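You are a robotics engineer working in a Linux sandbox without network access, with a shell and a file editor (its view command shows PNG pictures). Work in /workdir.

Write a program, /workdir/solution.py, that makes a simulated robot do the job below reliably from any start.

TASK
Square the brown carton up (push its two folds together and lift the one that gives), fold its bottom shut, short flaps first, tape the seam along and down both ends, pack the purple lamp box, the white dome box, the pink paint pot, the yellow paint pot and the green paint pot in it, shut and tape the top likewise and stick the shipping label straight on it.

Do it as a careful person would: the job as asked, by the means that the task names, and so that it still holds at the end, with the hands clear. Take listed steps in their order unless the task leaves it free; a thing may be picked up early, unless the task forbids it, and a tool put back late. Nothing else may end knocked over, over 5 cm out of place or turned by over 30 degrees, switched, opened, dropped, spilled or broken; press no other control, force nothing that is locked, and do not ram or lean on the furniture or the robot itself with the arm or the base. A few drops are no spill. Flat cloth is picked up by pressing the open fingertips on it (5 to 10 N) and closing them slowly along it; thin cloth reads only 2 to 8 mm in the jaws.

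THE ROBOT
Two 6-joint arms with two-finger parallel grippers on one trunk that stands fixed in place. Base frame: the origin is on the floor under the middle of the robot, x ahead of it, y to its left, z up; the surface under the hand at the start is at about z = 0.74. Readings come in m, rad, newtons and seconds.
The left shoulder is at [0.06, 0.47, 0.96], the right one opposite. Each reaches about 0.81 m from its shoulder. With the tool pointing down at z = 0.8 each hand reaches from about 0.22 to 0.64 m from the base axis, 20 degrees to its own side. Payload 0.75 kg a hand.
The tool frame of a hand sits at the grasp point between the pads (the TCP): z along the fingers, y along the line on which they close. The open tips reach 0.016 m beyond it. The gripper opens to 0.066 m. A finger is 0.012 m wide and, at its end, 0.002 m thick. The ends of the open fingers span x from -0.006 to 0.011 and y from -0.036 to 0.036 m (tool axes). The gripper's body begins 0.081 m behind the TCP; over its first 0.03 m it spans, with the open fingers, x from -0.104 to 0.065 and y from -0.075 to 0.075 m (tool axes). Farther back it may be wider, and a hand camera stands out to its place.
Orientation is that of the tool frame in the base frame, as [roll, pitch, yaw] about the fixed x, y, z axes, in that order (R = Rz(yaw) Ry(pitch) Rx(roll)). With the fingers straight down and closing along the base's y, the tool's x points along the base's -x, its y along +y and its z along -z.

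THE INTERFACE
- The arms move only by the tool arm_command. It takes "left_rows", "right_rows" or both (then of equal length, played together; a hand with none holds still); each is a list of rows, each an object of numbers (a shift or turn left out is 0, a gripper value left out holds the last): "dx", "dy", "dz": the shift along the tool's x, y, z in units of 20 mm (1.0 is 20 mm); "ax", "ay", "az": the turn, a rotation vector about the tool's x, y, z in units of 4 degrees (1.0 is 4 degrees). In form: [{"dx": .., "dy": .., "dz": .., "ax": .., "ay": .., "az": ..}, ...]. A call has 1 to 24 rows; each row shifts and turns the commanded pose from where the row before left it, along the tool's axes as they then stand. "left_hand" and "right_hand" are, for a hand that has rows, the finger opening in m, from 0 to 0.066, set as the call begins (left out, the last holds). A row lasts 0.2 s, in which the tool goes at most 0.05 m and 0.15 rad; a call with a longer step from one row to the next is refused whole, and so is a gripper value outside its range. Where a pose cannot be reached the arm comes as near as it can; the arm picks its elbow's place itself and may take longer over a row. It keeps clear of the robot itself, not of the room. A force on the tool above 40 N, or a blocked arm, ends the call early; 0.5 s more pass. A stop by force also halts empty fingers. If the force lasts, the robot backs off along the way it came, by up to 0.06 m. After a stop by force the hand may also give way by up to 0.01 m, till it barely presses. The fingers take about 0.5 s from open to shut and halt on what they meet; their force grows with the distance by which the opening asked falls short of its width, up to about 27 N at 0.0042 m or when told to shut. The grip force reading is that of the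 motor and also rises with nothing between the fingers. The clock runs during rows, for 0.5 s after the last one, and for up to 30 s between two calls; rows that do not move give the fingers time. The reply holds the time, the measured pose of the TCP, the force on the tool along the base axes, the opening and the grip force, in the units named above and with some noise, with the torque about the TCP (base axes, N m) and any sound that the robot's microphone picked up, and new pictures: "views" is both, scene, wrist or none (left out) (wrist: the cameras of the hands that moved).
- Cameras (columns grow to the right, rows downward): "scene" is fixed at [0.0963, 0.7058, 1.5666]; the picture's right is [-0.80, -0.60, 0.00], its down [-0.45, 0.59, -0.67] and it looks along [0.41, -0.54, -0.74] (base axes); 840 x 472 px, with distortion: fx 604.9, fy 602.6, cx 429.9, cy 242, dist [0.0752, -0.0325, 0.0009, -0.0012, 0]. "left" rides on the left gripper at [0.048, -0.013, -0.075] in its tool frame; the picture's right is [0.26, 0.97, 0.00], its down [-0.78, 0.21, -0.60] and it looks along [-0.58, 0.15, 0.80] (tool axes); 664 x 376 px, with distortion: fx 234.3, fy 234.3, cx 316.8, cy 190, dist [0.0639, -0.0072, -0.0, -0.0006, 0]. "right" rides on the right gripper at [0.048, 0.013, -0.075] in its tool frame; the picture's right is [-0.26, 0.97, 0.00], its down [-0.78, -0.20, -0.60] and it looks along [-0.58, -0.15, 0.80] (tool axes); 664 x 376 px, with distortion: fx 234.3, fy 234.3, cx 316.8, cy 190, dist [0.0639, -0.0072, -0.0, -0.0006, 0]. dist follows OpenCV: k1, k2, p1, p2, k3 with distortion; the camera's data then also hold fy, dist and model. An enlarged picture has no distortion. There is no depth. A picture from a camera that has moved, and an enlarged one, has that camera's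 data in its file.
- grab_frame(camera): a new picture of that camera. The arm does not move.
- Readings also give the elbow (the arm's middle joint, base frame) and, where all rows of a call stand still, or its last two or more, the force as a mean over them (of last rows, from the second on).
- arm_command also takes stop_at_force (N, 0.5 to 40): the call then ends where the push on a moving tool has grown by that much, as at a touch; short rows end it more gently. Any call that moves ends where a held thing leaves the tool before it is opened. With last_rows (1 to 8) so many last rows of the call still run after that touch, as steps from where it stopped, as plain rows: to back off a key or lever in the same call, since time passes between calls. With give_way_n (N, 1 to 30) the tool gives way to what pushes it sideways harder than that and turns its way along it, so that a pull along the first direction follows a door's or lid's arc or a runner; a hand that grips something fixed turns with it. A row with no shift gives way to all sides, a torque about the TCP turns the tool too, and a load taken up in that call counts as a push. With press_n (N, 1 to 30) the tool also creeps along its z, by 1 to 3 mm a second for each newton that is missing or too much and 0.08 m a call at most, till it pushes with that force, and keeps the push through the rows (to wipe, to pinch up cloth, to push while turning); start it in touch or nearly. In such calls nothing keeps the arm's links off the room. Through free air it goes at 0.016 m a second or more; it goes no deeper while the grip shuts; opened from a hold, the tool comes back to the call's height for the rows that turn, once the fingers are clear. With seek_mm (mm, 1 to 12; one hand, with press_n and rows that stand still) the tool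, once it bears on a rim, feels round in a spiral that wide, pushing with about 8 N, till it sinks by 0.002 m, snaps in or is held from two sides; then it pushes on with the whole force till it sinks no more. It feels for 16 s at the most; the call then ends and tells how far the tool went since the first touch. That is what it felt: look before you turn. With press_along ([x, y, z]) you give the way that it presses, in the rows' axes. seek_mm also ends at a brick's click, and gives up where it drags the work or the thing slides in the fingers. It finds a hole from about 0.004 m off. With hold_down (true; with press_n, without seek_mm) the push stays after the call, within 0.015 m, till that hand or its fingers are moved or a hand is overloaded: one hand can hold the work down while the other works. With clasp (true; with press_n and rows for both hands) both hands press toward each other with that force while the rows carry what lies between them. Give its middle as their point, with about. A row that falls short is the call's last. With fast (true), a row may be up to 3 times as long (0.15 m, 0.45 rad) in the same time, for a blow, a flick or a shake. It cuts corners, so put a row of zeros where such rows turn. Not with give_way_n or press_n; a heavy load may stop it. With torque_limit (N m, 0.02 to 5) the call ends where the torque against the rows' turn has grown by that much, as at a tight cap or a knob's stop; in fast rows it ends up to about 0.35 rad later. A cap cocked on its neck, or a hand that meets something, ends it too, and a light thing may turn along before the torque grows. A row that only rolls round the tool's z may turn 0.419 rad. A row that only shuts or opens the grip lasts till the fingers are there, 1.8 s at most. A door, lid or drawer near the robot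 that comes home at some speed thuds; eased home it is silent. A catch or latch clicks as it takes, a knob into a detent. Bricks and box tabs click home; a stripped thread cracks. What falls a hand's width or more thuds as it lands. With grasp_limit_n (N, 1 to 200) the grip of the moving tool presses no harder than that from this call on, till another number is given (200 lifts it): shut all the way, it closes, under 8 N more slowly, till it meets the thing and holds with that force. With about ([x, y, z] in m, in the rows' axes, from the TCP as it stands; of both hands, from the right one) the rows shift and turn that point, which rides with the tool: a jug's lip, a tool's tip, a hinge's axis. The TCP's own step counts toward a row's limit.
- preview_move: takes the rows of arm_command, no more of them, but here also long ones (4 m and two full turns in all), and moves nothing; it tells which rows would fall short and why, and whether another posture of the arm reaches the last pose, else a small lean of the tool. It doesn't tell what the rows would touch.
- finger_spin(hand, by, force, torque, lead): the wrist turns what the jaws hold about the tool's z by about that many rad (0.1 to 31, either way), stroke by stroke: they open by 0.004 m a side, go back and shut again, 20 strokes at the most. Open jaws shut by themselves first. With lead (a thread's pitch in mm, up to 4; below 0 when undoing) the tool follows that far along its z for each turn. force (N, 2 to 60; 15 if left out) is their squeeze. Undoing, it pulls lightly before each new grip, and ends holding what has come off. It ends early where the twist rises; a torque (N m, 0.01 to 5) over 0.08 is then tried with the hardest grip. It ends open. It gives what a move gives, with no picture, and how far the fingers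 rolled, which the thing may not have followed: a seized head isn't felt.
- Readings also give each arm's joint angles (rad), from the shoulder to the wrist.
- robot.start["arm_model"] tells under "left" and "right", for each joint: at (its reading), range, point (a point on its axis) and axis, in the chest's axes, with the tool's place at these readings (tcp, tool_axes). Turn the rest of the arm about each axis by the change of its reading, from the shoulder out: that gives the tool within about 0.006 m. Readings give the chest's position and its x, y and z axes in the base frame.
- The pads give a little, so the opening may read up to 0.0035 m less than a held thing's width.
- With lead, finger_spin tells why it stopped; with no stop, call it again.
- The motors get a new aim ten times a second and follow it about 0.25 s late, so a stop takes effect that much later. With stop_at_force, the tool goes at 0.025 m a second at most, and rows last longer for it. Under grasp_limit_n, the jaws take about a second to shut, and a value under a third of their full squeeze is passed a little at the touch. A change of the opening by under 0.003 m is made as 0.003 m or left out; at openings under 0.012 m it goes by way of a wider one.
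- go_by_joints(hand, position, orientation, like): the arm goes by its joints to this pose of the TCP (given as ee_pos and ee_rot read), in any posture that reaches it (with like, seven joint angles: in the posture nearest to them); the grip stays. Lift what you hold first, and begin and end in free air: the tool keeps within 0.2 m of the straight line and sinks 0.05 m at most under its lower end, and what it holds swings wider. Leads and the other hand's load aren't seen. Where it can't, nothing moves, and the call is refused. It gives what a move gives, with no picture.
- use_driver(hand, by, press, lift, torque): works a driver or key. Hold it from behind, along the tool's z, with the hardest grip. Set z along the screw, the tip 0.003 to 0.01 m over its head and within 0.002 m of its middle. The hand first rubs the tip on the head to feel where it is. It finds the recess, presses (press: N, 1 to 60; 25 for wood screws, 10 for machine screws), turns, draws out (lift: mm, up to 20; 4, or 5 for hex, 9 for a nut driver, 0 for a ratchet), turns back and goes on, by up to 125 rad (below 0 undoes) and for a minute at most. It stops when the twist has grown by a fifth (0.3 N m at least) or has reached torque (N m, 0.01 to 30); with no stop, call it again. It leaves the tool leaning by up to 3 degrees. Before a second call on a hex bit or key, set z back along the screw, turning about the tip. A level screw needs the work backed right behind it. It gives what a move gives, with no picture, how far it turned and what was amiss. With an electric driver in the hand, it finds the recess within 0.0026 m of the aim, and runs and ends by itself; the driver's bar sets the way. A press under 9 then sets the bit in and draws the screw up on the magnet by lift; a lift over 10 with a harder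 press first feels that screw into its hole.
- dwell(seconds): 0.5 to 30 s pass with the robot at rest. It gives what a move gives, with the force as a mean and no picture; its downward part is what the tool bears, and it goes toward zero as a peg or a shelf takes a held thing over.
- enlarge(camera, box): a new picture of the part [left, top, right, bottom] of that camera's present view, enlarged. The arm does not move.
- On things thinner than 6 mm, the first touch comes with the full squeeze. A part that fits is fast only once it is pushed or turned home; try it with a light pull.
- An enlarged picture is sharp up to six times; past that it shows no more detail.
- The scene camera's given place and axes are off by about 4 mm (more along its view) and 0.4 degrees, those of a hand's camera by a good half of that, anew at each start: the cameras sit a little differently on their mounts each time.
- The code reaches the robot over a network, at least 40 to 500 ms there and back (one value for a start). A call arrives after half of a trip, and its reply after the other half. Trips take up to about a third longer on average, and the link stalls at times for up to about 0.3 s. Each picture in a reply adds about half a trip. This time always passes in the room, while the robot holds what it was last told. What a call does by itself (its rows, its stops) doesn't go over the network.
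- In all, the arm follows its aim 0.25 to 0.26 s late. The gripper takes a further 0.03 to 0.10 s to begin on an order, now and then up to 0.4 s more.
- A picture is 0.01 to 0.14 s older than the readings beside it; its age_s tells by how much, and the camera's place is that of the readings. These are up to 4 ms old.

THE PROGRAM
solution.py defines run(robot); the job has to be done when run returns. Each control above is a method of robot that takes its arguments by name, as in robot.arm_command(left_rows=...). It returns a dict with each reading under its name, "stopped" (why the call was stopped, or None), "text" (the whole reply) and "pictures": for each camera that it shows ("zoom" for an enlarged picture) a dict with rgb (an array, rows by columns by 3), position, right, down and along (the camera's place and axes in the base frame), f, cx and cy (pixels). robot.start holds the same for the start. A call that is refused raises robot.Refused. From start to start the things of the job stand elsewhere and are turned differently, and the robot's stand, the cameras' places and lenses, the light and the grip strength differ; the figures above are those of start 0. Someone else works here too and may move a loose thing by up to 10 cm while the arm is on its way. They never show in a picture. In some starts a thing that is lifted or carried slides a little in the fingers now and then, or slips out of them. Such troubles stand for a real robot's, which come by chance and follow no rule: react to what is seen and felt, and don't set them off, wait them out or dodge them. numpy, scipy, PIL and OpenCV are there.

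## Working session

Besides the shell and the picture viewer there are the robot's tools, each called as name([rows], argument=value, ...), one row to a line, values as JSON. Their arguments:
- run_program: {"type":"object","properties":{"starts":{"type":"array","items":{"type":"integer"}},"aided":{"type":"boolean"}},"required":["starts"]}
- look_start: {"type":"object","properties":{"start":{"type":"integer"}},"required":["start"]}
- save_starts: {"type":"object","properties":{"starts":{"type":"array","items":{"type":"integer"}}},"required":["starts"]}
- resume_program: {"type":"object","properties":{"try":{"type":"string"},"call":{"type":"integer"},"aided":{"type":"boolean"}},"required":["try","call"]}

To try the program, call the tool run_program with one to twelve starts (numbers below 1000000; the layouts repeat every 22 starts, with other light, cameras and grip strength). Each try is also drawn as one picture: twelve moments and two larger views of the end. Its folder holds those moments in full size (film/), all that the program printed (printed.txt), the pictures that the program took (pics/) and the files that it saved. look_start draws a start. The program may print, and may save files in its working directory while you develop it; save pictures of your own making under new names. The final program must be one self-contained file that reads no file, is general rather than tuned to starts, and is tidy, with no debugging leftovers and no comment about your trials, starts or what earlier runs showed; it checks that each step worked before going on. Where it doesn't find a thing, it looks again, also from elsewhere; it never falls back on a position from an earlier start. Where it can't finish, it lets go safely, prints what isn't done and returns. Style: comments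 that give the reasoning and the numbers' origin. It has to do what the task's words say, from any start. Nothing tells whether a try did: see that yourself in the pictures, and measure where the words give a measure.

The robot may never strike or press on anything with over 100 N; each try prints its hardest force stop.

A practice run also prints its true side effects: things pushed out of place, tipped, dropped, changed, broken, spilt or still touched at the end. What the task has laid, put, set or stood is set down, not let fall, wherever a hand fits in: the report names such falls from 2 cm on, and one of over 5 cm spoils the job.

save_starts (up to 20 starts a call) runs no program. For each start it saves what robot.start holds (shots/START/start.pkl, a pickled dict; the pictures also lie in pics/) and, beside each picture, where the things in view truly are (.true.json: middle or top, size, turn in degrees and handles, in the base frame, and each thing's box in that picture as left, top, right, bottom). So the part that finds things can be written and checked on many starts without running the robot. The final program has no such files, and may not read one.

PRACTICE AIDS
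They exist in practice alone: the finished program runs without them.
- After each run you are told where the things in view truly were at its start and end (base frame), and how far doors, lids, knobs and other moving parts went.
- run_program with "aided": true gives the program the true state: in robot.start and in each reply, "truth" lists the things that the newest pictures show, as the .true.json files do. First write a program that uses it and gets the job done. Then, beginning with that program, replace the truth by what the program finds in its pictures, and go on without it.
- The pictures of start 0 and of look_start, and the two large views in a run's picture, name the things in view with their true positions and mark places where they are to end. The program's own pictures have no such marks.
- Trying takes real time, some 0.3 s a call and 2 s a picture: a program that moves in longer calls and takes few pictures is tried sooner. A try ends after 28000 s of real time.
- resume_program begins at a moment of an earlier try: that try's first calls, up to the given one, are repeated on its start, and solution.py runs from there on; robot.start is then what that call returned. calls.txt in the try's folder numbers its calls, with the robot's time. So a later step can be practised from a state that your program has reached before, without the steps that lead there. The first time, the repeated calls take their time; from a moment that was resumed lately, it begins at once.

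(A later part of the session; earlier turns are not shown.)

```bash
cd /workdir; wc -l src/*; cat src/j_turn.py
```

```text
     6 src/0_head.txt
   274 src/a_core.py
   231 src/b_rig.py
   130 src/c_carton.py
   148 src/d_calib.py
   220 src/e_plan.py
   269 src/f_see.py
   287 src/g_cell.py
   200 src/h_carry.py
   231 src/i_square.py
   177 src/j_turn.py
    86 src/k_flaps.py
   241 src/l_tape.py
    85 src/m_label.py
    93 src/p_job.py
  2678 total


# ------------------------------------------------------- turning the carton

class Turning(Squaring):

    def station(self, end):
        """The carton as it stands to be worked on, that end up: slantwise, which keeps both wrists off their stops."""
        y, yaw = (-0.03, 132) if end < 0 else (-0.01, 138)
        return upright_carton(max(0.39, self.edge + 0.1), y, np.radians(yaw), end)

    def press_on(self, hand, face, places, opening, force, clear_of, height, carton, loose=False):
        """Press a hand on the best of these places of a level face; if open, it straddles the face's x axis."""
        arm = self.arms[hand]
        lean, roll = grid(np.arange(-50, 51, 10), [0, 180])
        R = face.R @ (turn(Y, lean) @ DOWN @ turn(Z, roll) if opening else leanings(40, 10, 30))
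        place, which = grid(np.arange(len(places)), np.arange(len(R)))
        poses = touching(face(np.array(places)[place]), -Z, R[which], opening)
        to_carton = self.gaps(hand, carton.slabs(), opening, tips=3)
        to_rest = self.gaps(hand, self.obstacles(hand, ["carton"], other_arm=False) + clear_of, opening)
        i, (above, on), cost = best_track(arm, stack([poses.shifted(Z * height), poses]),
                                          lambda q, k: crowding(to_rest(q)) + crowding(to_carton(q), 0, 0.004),
                                          4 * (1 + poses.R[:, 2, 2]) + 0.2 * place)
        log("hold", cost, places[place[i]], face.R.T @ poses.R[i][:, 2], on)
        self.go(hand, above, opening)
        if loose:
            self.confirm_carton()
        self.move(**{hand: forward(hand, on)}, speed=0.05)
        self.move(**{hand: arm.pressing(on, -Z * force)}, speed=0.03, hold=1)
        self.carton = carton
        log("pressed", hand, np.round((self.at(hand).p - forward(hand, on).p) * 1000, 1))
        if opening and self.at(hand).p[2] > forward(hand, on).p[2] + 0.008:
            # The flaps draw together as they sink, so fingertips that have caught on them have to follow.
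            self.grip(hand, opening - 0.016)
            self.move(**{hand: self.arms[hand].q}, hold=1)
            log("pressed", hand, np.round((self.at(hand).p - forward(hand, on).p) * 1000, 1))
        if abs(self.at(hand).p[2] - forward(hand, on).p[2]) > 0.015:
            raise Trouble(f"the {hand} hand did not come to rest on the carton")

    def hold_down(self, hand, places, opening, force, clear_of, height, loose=True):
        """Hold the upper flaps shut."""
        shut = self.carton.folded({(wall, self.carton.end_up): 90 for wall in WALLS})
        self.press_on(hand, self.carton.deck, places, opening, force, clear_of, height, shut, loose)

    def let_go(self, hand):
        """Lift a hand straight off what it presses on."""
        self.move(**{hand: self.at(hand).shifted(Z * 0.03)}, speed=0.05)

    @staticmethod
    def turning_way(carton, goal, haste, count=13):
        """Poses of the carton's middle as it is turned over its long axis and swung to the goal."""
        a, b = carton.middle, goal.middle
        swing = np.degrees(np.arctan2(np.cross(a.R[:, 0], b.R[:, 0])[2], a.R[:, 0] @ b.R[:, 0]))
        pitch = np.degrees(rotvec(a.R.T @ turn(Z, -swing) @ b.R)[0])
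        corners = a.inv()(np.concatenate([slab.corners() for slab in carton.slabs()]))
        # An open tube shears shut if its long axis dips by a few degrees; the other way it stays square.
        raised = 0 if carton.shut else 8
        way = []
        for t in np.linspace(0, 1, count):
            R = turn(Z, swing * t ** haste) @ a.R @ turn(X, pitch * t)
            R = turn(np.cross(R[:, 0], Z), raised * np.sin(np.pi * t)) @ R
            p = a.p + (b.p - a.p) * t
            way.append(Pose((p[0], p[1], TABLE + 0.02 - (corners @ R[2]).min()), R))
        return [a] + way + [b]

    def plan_turn(self, hand, carton, flap, grips, ready, price, goal, opening, pushed=()):
        """The cost and a hand's track, by the best of these grips on a flap, to turn the carton to the goal."""
        held, off = (carton.middle.inv() * carton.flap(*flap)[0] * poses for poses in (grips, ready))
        room = self.obstacles(hand, ["carton"], other_arm=False)
        on_way = self.gaps(hand, room, opening)
        before, after = (self.gaps(hand, room + [s for s in c.slabs() if s.name not in (flap, *pushed)], opening)
                         for c in (carton, goal))
        found = [(np.inf, None)]
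        for haste in (1, 0.5, 2):
            way = self.turning_way(carton, goal, haste)
            sweep = Shape.of(*[placed(pose * carton.middle.inv(), carton.slabs()) for pose in way])
            gap = sweep.gaps(Shape.of(room[1:])).min()
            steps = [carton.middle * off] + [pose * held for pose in way] + [goal.middle * off]
            gaps = [before] * 2 + [on_way] * (len(steps) - 4) + [after] * 2
            try:
                i, track, cost = best_track(self.arms[hand], stack(steps), lambda q, k: crowding(gaps[k](q)), price + crowding(gap))
                found.append((cost, track))
                log("  turn", hand, flap, round(cost, 2), haste, grips[i].p, grips[i].R[:, 2])
            except Trouble:
                pass
        return min(found, key=lambda f: f[0])

    def pinches(self, hand):
        """The 4 mm board reads about 2.4 mm in the jaws."""
        if not 0.001 < self.opening(hand) < 0.012:
            raise Trouble(f"the {hand} hand has no hold of the flap")

    def turn_carton(self, hand, track, goal):
        """Carry the pinched carton along a track and set it down."""
        arm, poses = self.arms[hand], [forward(hand, q) for q in track]
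        self.note("pinched")
        self.pinches(hand)
        arm.weight = (1.5, poses[1].inv()(self.carton.middle.p))
        self.move(**{hand: poses[2:-2]}, speed=0.1, spin=25)
        self.note("turned")
        log("pinch", self.opening(hand))
        arm.weight = (0.0, TIP)
        self.pinches(hand)
        self.move(**{hand: poses[-2].shifted(-0.001 * Z)}, speed=0.04)
        self.note("down")
        self.carton = goal

    def plan_stand(self, carton, end):
        """The best way to pinch the lying carton's upper flap and stand it at the station, that end up."""
        wall, goal = max(LONG_WALLS, key=lambda name: carton.wall(name)[0].p[2]), self.station(end)
        along, slant, roll = grid([-0.03, -0.015, 0, 0.015, 0.03], np.arange(-60, 61, 10), [0, 180])
        grips = tip_at(np.outer(along, X) + Z * (FLAP - 0.028), turn(Y, slant) @ DOWN @ turn(Z, roll))
        price = 20 * np.abs(along) + (slant / 60) ** 2
        return min([(*self.plan_turn(hand, carton, (wall, end), grips, grips.shifted(Z * 0.05), price, goal, 0.04), hand, goal) for hand in HANDS],
                   key=lambda f: f[0])

    def stand_up(self, end):
        if self.carton.stands and self.carton.end_up == end:
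            return
        if self.carton.opened < 85 and not self.carton.shut:
            self.square()
        cost, track, hand, goal = self.plan_stand(self.carton, end)
        log("stand", hand, cost)
        if track is None:
            raise NoRoom("there is no room to stand the carton up")
        self.go(hand, track[0], 0.04)
        self.confirm_carton()
        self.move(**{hand: forward(hand, track[1])}, speed=0.08)
        self.grip(hand, 0.0)
        self.turn_carton(hand, track, goal)
        self.grip(hand, 0.04)
        self.move(**{hand: forward(hand, track[-1])}, speed=0.1)

    def plan_lay(self):
        """The best way to pinch a long flap of the upturned carton by its side edge and lay the carton on its side."""
        carton, found = self.carton, []
        depth, radius, slant, roll = grid([0.018, 0.024], [0.04, 0.048, 0.056], np.arange(15, 36, 4), [0, 180])
        for hand in HANDS:
            beside = max(SHORT_WALLS, key=lambda name: -SENSE[hand] * carton.wall(name)[0].p[1])
            for wall in LONG_WALLS:
                flap, half = carton.folded({(wall, 1): 0}).flap(wall, 1)
                side = np.sign(flap.inv()(carton.wall(beside)[0].p)[0])
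                grips = tip_at(np.c_[side * (half - depth), 0 * depth, radius], turn(Y, -side * (90 - slant)) @ turn(Z, roll))
                lying = axes_zy(flap.R[:, 1] * [-1, -1, 0], -Z) @ flap.R.T @ carton.pose.R
                for x, swing in zip(*grid(carton.middle.p[0] + vec(0.03, 0.08), [-40, -20, 0, 20, 40])):
                    middle = Pose((x, -0.01, TABLE + WIDE / 2 + BOARD), turn(Z, swing) @ lying)
                    goal = Carton(middle * carton.middle.inv() * carton.pose, carton.opened, carton.flaps)
                    cost, track = self.plan_turn(hand, carton, (wall, 1), grips, grips * Pose(-Z * 0.048),
                                                 3 - 40 * depth - 30 * radius, goal, 0.026, [(beside, 1)])
                    if track is not None:
                        found.append((cost + self.plan_stand(goal, 1)[0], track, hand, goal))
                        log("lay", hand, wall, x, swing, round(cost, 2), round(found[-1][0], 2))
        if not found:
            raise NoRoom("there is no room to lay the carton down")
        return min(found, key=lambda f: f[0])

    def lay_down(self):
        if not self.carton.stands:
            return
        cost, track, hand, goal = self.plan_lay()
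        log("lay down", hand, cost)
        other = OTHER[hand]
        self.go(hand, track[0], 0.026)
        self.hold_down(other, [(x, 0, 0) for x in (0, -0.03, 0.03)], 0.0, 20, self.sweep(hand, track[:2], 0.026), 0.04)
        self.move(**{hand: forward(hand, track[1])}, speed=0.04)
        self.note("in")
        self.grip(hand, 0.0)
        self.let_go(other)
        self.park(other)
        self.turn_carton(hand, track, goal)
        # The short flap wedges the inner finger, which would drag the carton along as it draws out.
        wall = max((goal.wall(name)[0] for name in LONG_WALLS), key=lambda frame: frame.p[2])
        face = wall * Pose(-Y * BOARD / 2, turn(X, 90))
        self.press_on(other, face, [(x, 0, 0) for x in (0, -0.04, 0.04)], 0.0, 12, self.sweep(hand, track[-2:], 0.026), 0.04, goal)
        self.grip(hand, 0.012)
        self.move(**{hand: forward(hand, track[-1])}, speed=0.06)
        self.let_go(other)
```

```bash
cd /workdir; cat src/l_tape.py; cat src/p_job.py
```

```text
# ------------------------------------------------------------------- taping

# Parts of the gun's outline that the right camera sees while holding it: the handle's end and sides and
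# the hub's rim, each with the width over which it is sampled, and its weight.
HUB = circle(35, 9.3, 26, 35.5, np.arange(110, 251, 8))
GUN_MARKS = [(np.array([(-0.151, y, 0.016, -1, 0, 0, 0) for y in np.linspace(-0.024, -0.011, 6)]), 0.004, 1),
             (np.array([(x, y, 0.014, 0, k, 0, 0) for x in (-0.14, -0.12, -0.1) for y, k in ((-0.0285, -1), (-0.006, 1))]), 0.002, 0.5),
             (HUB, 0.0015, 1)]
RIM = vec(0.140, -0.062, -0.029)         # where the roller's rim meets the table as the gun is rolled up
START = (-0.158, -0.026, -157, 0, 0)


class Taping(Folding):

    def gun_on_deck(self, x, z, pitch):
        """The gun's pose with its roller's axis at x, z of the deck and its nose `pitch` degrees up."""
        R = turn(Y, pitch) @ np.c_[-X, Z, Y]
        return self.carton.deck * Pose(np.stack(np.broadcast_arrays(x, 0 * x, z), -1) - R @ ROLLER, R)

    def gun_track(self, stops, q):
        """Joint angles that lead the roller from stop to stop, and the push at each."""
        stops, track = np.array(stops, float), []
        fine = np.concatenate([stops[:1]] + [
            np.linspace(a, b, int(np.max(np.abs(b - a)[:3] / (0.012, 0.012, 5))) + 2)[1:] for a, b in zip(stops, stops[1:])])
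        for x, z, pitch in fine[:, :3]:
            q = self.right.solve(self.gun_on_deck(x, z, pitch) * self.gun_held.inv(), q)
            track.append(q)
        return np.array(track), fine[:, 3:] @ self.carton.deck.R.T[[0, 2]]

    def gun_sweep(self, stops, q):
        return self.sweep("right", self.gun_track(stops, q)[0][::-3], 0.022, placed(self.gun_held, GUN))

    def pry(self):
        """How many degrees the gun is levered round between the pads, which forces them apart. They are 12.5 mm wide."""
        opening = self.opening("right")
        self.handle_width = min(self.handle_width, opening)
        angle = np.degrees(np.arccos(self.handle_width / np.hypot(opening, 0.0125)) - np.arctan2(0.0125, opening))
        return angle if angle > 2.5 else 0.0

    def roll(self, stops, speed=0.03):
        """Lead the roller on through stops. Tells where it then is on the deck."""
        track, pushes = self.gun_track([self.stop] + stops, self.right.q)
        self.heard, self.stop = "", stops[-1]
        self.move(right=[self.right.pressing(q, push, self.gun_held(ROLLER)) for q, push in zip(track, pushes)][1:],
                  speed=speed, spin=15, hold=1)
        roll(self, np.round(self.stop, 3))
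        self.holds("right", "gun")
        # The near wall levers the gun's nose down in the jaws; the top and the far wall lever it up.
        if any(self.stop[3:]):
            self.levered = -1 if self.stop[3] < 0 else 1
        self.hold_gun(self.gun_seat * Pose().turned(Z, self.levered * self.pry(), GUN_PINCH))
        return (self.carton.deck.inv() * self.at("right") * self.gun_held)(ROLLER)

    def hold_gun(self, pose):
        self.gun_held = pose
        self.right.load, self.right.weight = placed(pose, GUN), (4.3, pose((0.015, -0.003, -0.002)))

    def see_gun(self):
        """Find how the gun has drooped and slid in the jaws, by its red hub and the far end of its handle."""
        self.holds("right", "gun")
        view = self.look("right")
        droop, slide, aside, sense = grid(np.arange(-12, 48), np.arange(-7, 8) * 0.002, np.arange(-2, 3) * 0.0015, [-1, 1])
        seats = GUN_GRIP.inv() * Pose(np.outer(slide, X)).turned(Y, droop, GUN_PINCH)
        poses = seats * Pose().turned(Z, sense * self.pry(), GUN_PINCH)
        image, seen = likeness(view, "gun"), self.at("right") * poses * Pose(np.outer(aside, Y))
        fits = sum(weight * contrast(view, [image], outline, seen, width) for outline, width, weight in GUN_MARKS)
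        best = fits.argmax()
        log("see gun", round(fits[best], 2), droop[best], slide[best], aside[best], sense[best] * self.pry())
        # A true fit scores about 2, a false one up to 0.7.
        if fits[best] > 0.9:
            self.gun_seat, self.levered = seats[best], sense[best]
            self.hold_gun(poses[best])
        self.held("right", "gun", "seen")

    def plan_gun(self, gun, without=()):
        """The posture over the lying gun, and the hand's poses on it and as it is rolled up on edge.

        Lifted flat, the gun would twist in all but the strongest grip; so its roller stays on the table meanwhile."""
        # The wrist stays bent upward, as in taping. For that the forearm's roll has to be off its stop, so the fingers come aslant.
        slant, swing = grid(np.arange(0, 26), np.arange(0.3, -1.3, -0.15))
        # The shoulder cannot lift the gun further out than 0.55 m, so it is drawn in meanwhile.
        draw, grip = np.clip(np.linalg.norm((gun.p - SHOULDER["right"])[:2]) - 0.5, 0, 0.08), self.gun_held.inv()
        on = gun * Pose().turned(X, slant, GUN_PINCH) * grip
        rolled = [gun * Pose(np.outer((angle / 70) ** 2, -X * draw)) * Pose().turned(X, angle, RIM).turned(Y, angle ** 2 / 330, RIM)
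                  .turned(Z, swing * (angle - slant), RIM) * grip for angle in np.maximum(slant, np.c_[[0, 25, 40, 55, 70]])]
        steps, room = stack([on * Pose(-Z * 0.08), on, *rolled, rolled[-1].shifted(Z * 0.05)]), self.obstacles("right", ["gun", *without])[1:]
        bare, laden = (self.gaps("right", room, 0.04, load) for load in ((), placed(self.gun_held, GUN)))
        i, track, cost = best_track(
            self.right, steps, lambda q, k: np.where(q[:, 4] < 0, crowding(bare(q)) + (k > 2 and crowding(laden(q), -0.01)), np.inf), slant + 2 * abs(swing))
        log("gun", slant[i], swing[i], round(cost, 1), track[1], track[-1])
        return track, [steps[i, k] for k in range(1, len(track))]

    def take_gun(self):
        arm, planned, self.gun_held = self.right, self.things["gun"], GUN_GRIP.inv()
        track, way = self.plan_gun(planned)
        self.go("right", track[0], 0.05)
        take = self.see_thing("gun", "right") * way[0]
        # The fingers come down well behind the roll, and from there its hub shows just how far to go on.
        back = planned.R @ (-0.008 * X)
        self.move(right=[take.shifted(back) * Pose(-Z * 0.05), take.shifted(back)], speed=0.08)
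        self.settle("right")
        view, shifts = self.look("right"), np.stack(grid(np.arange(-16, 17) * 0.0005, np.arange(-8, 9) * 0.001, [0]), -1)
        fits = contrast(view, [likeness(view, "gun")], HUB, self.things["gun"] * Pose(shifts), 0.001)
        log("hub", fits.max(), shifts[fits.argmax()])
        if fits.max() < 0.25:
            raise Trouble("the gun was moved")
        gun = self.things["gun"] * Pose(shifts[fits.argmax()])
        way = [gun * planned.inv() * pose for pose in way]
        self.move(right=way[0], speed=0.03)
        self.settle("right")
        self.grip("right", 0.0)
        self.move(right=way[1], speed=0.02)
        self.holds("right", "gun")
        self.held("right", "gun", "gripped")
        self.taken = (self.things.pop("gun"), track[0], track[1])
        if not self.gun_home or (self.gun_home.gap(gun)[0] > 0.04 and "gun" not in self.fallen):
            self.gun_home = gun
        arm.carried, arm.trim = "gun", np.zeros(6)
        self.gun_seat, self.levered, self.handle_width = self.gun_held, -1, 0.0222
        self.hold_gun(self.gun_seat)
        self.move(right=way[2:], speed=0.06, spin=25)

    def put_gun_back(self):
        arm = self.right
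        self.see_gun()
        self.go("right", self.plan_gun(self.gun_home)[0][-1])
        self.holds("right", "gun")
        # Once the table bears its roller, a gun that was levered round squares itself in the jaws again.
        self.hold_gun(self.gun_seat)
        way = self.plan_gun(self.gun_home)[1]
        self.move(right=way[-2:0:-1], speed=0.06, spin=25)
        self.held("right", "gun", "down")
        arm.unload()
        self.things["gun"], self.gun_held = self.gun_home, GUN_GRIP.inv()
        self.move(right=way[0], speed=0.02, widths={"right": self.opening("right") + 0.008})
        self.grip("right", 0.05)
        self.move(right=way[0] * Pose(-Z * 0.07), speed=0.08)

    def start_strip(self):
        """Press the roller on the far wall till the tape is heard to run off. Tells the wall's place and the push."""
        self.stop = START
        self.save("pre")
        self.roll([START])
        for k, force in enumerate((5, 7, 9, 11)):
            x = self.roll([(-0.136, -0.026 + 0.002 * k + dz, -157, force, 0) for dz in (0, 0.004)])[0]
            if "rip" in self.heard:
                return np.clip(x, -0.142, -0.13), force
        self.roll([START])
        raise Trouble("the tape does not take")

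    def run_tape(self, stops, speed=0.03):
        """Roll on with the tape stuck down. It tears where the roller goes far without pressing it on."""
        place = self.roll(stops, speed)
        if "snap" in self.heard:
            raise Trouble("the tape tore")
        return place

    def lay_tail(self, z):
        """Take the roller round the near corner and down the wall. Tells the place that it was last aimed at."""
        # It has to come at the wall below the corner, or it rides up over it.
        high = self.run_tape([(0.128, z + 0.002, -62, 0, 0), (0.146, 0.008, -42, 0, 0), (0.148, -0.014, -27, 0, 0)])[2] + 0.014
        x, z = 0.139, -0.014 - np.clip(high, -0.006, 0.015)
        self.save("air")
        # The hand has to stay above the platform, so the wall has a long lever on the gun, and a weak grip gives way.
        # It grows firmer as it does so: the hand turns on after the gun until the push holds.
        for _ in range(9):
            before = x, self.pry()
            x = np.clip(self.run_tape([(x, z, -27, -6, 0)])[0], 0.126, 0.155)
            if abs(x - before[0]) < 0.003 and self.pry() - before[1] < 1.5:
                break
        self.run_tape([(x, z - 0.016, -27, -6, 0)])
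        self.run_tape([(x, -0.046, -27, -6, 0)])
        return x, -0.046

    def cut_strip(self, x, z):
        """Tip the gun forward on the near wall till its blade is heard to part the tape."""
        for force in (3.5, 6):
            for pitch in (44, 52, 58, 64):
                a = np.radians(pitch)
                self.roll([(x + max(0, 0.025 * np.sin(a) - 0.011 * np.cos(a) - 0.012), z, -pitch, -force, 0)])
                if "snap" in self.heard:
                    self.roll([(x + 0.035, z + 0.01, -pitch, 0, 0)])
                    return
            self.roll([(x, z, -27, -6, 0)])
        raise Trouble("the tape was not cut")

    def lay_strip(self):
        """Lay one strip from down the far end, along the seam, to down the near end, and cut it."""
        middle = (-0.03, 0.012, -90, 0, 0)
        first = [START, (-0.136, -0.007, -157, 0, 0), (-0.124, 0.02, -130, 0, 0), (-0.105, 0.012, -105, 0, 0), middle]
        second = [middle, (0.116, 0.012, -76, 0, 0), (0.146, 0.008, -42, 0, 0),
                  (0.136, -0.014, -27, 0, 0), (0.136, -0.046, -27, 0, 0), (0.15, -0.046, -60, 0, 0)]
        q = min(postures("right", self.gun_on_deck(np.array(START[0]), *START[1:3]) * GUN_GRIP), key=lambda q: q[4])
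        self.hold_down("left", [(x, 0, 0) for x in (0.05, 0.065, 0.08, 0.095)], OPEN, 18, self.gun_sweep(first, q), 0.075)
        self.note("hold")
        self.take_gun()
        self.go("right", self.gun_track([START], q)[0][0])
        self.see_gun()
        if self.gun_seat.gap(GUN_GRIP.inv())[1] > 10:
            raise Trouble("the gun has twisted in the jaws")
        self.move(right=self.gun_track(first + second, q)[0][0], speed=0.05)
        x, force = self.start_strip()
        self.run_tape([(x, -0.007, -157, force, 0), (x, 0.008, -145, 5, 0)])
        self.run_tape([(x + 0.012, 0.021, -128, 0, 0), (x + 0.028, 0.019, -108, 0, 0)])
        z = np.clip(self.run_tape([(x + 0.034, 0.012, -98, 0, -10)])[2], 0.008, 0.014)
        self.run_tape([(-0.06, z, -90, 0, -10), (-0.03, z, -90, 0, -10)], 0.04)
        # The strip holds the flaps by now, so the left hand can step aside and only keep the carton from sliding.
        self.let_go("left")
        self.hold_down("left", [(x, y, 0) for x in (0.02, 0.05, 0.08) for y in (-0.052, -0.064)], 0.0, 16,
                       self.gun_sweep(second, self.right.q), 0.03, loose=False)
        self.note("hold2")
        self.save("hop")
        self.run_tape([(0.03, z, -86, 0, -10), (0.07, z, -82, 0, -10)], 0.04)
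        self.run_tape([(0.116, z, -76, 0, -9)], 0.04)
        self.cut_strip(*self.lay_tail(z))
        self.move(right=self.right.aim.shifted(Z * 0.07), speed=0.08)
        self.let_go("left")
        self.park("left")
        self.put_gun_back()

    def tape(self):
        flaps = [(wall, self.carton.end_up) for wall in LONG_WALLS]
        try:
            self.plan_gun(self.things["gun"])
        except NoRoom:                # goods may stand in the way of the hand
            self.clear(WORK_SPACE + self.sweep("right", self.plan_gun(self.things["gun"], ITEMS)[0], 0.05, placed(self.gun_held, GUN)))
            self.park("right")
        try:
            self.lay_strip()
        except Trouble:
            self.carton = self.carton.folded(dict.fromkeys(flaps, 53))
            raise
        self.carton = self.carton.folded(dict.fromkeys(flaps, 80))            # to be seen
        self.park("right")
        self.see_carton()
        if min(self.long_flaps()) < 72:
            raise Trouble("the tape does not hold the flaps")
        self.carton = self.carton.folded(dict.fromkeys(flaps, 90))
        self.carton.opened = SQUARE


# ------------------------------------------------------------------ the job

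TRIES = 7


class Job(Labelling):

    def withdraw(self):
        """Let go of everything safely and bring the hands clear."""
        for hand in HANDS:
            arm = self.arms[hand]
            if arm.carried and not self.has(hand, arm.carried):
                # It has slipped out, and is to be looked for below the hand.
                self.fallen.add(arm.carried)
                below = self.taken[0].shifted((arm.aim.p - forward(hand, self.taken[2]).p) * [1, 1, 0])
                inside = self.carton.deck.inv() * below
                if self.carton.shut and self.carton.end_up > 0 and arm.carried in ITEMS and (np.abs(inside.p[:2]) < (LONG / 2, WIDE / 2)).all():
                    self.packed[arm.carried] = inside.shifted(2 * BOARD * Z)
                else:
                    self.things[arm.carried] = below
                arm.unload()
            if np.abs(arm.q - self.rests[hand]).max() > 0.2 and not arm.carried:
                arm.unload()
                self.grip(hand, min(self.opening(hand) + 0.012, OPEN))
                self.back_off(hand)
        for hand in HANDS:
            if self.arms[hand].carried:
                self.back_off(hand)
                self.park(OTHER[hand])
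                if self.arms[hand].carried == "gun":
                    self.put_gun_back()
                else:
                    self.set_down(hand, *self.taken)

    def back_off(self, hand):
        """Draw a hand back along its fingers or upward, whichever has more room."""
        arm, here = self.arms[hand], self.at(hand)
        outward = np.array([unit(Z * up - here.R[:, 2] * (1 - up)) for up in ((1,) if arm.carried else (0, 0.3, 0.6, 1))])
        gaps = self.gaps(hand, self.obstacles(hand), self.opening(hand))
        try:
            track = best_track(arm, stack([here.shifted(outward * way) for way in (0.02, 0.06)]),
                               lambda q, k: 4 - 100 * gaps(q), near=50 * arm.q)[1]
            self.move(**{hand: forward(hand, track[-1])}, speed=0.06)
        except Trouble:
            pass

    def attempt(self, step, *arguments):
        """Do a step from a fresh look at the table; if it goes wrong, let go and begin it again."""
        self.leeway = 0.0
        for self.tries in range(TRIES):
            try:
                if self.tries:
                    self.withdraw()
                self.look_round()
                self.save(f"{step.__name__}{''.join(map(str, arguments))}_{self.carton.end_up * self.carton.stands}_{self.tries}")
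                if step != self.square:
                    self.clear(WORK_SPACE)
                return step(*arguments)
            except Trouble as trouble:
                print(f"Trouble: {trouble}.")
                self.trouble(trouble)
                if isinstance(trouble, NoRoom):
                    self.leeway = min(self.leeway + 0.004, 0.012)
        raise Trouble("the step failed each time")

    def steps(self):
        """What is to be done, in order: its words, its method and that method's arguments."""
        def shutting(end):
            return [(f"fold the short {end} flaps", self.fold_short_flaps), (f"fold the long {end} flaps", self.fold_long_flaps),
                    (f"tape the {end}", self.tape)]
        return [("square the carton", self.square), ("stand it bottom up", self.stand_up, -1), *shutting("bottom"),
                ("lay it on its side", self.lay_down), ("stand it upright", self.stand_up, 1), ("spread its long flaps", self.splay),
                *[(f"pack the {name} {'box' if name in ('lamp', 'dome') else 'pot'}", self.pack, name) for name in ITEMS],
                ("move the goods clear of the flaps", self.make_way), *shutting("top"), ("stick the label on", self.label)]


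def run(robot):
    job = Job(robot)
    steps = job.steps()
    try:
        job.survey()
        while steps:
            job.attempt(*steps[0][1:])
            steps.pop(0)
        print("The carton is packed, taped and labelled.")
    except Trouble as trouble:
        print(f"Stopped, as {trouble}. Not done: {', '.join(step[0] for step in steps)}.")
        with suppress(Trouble):
            job.withdraw()
            for hand in HANDS:
                job.park(hand)
```

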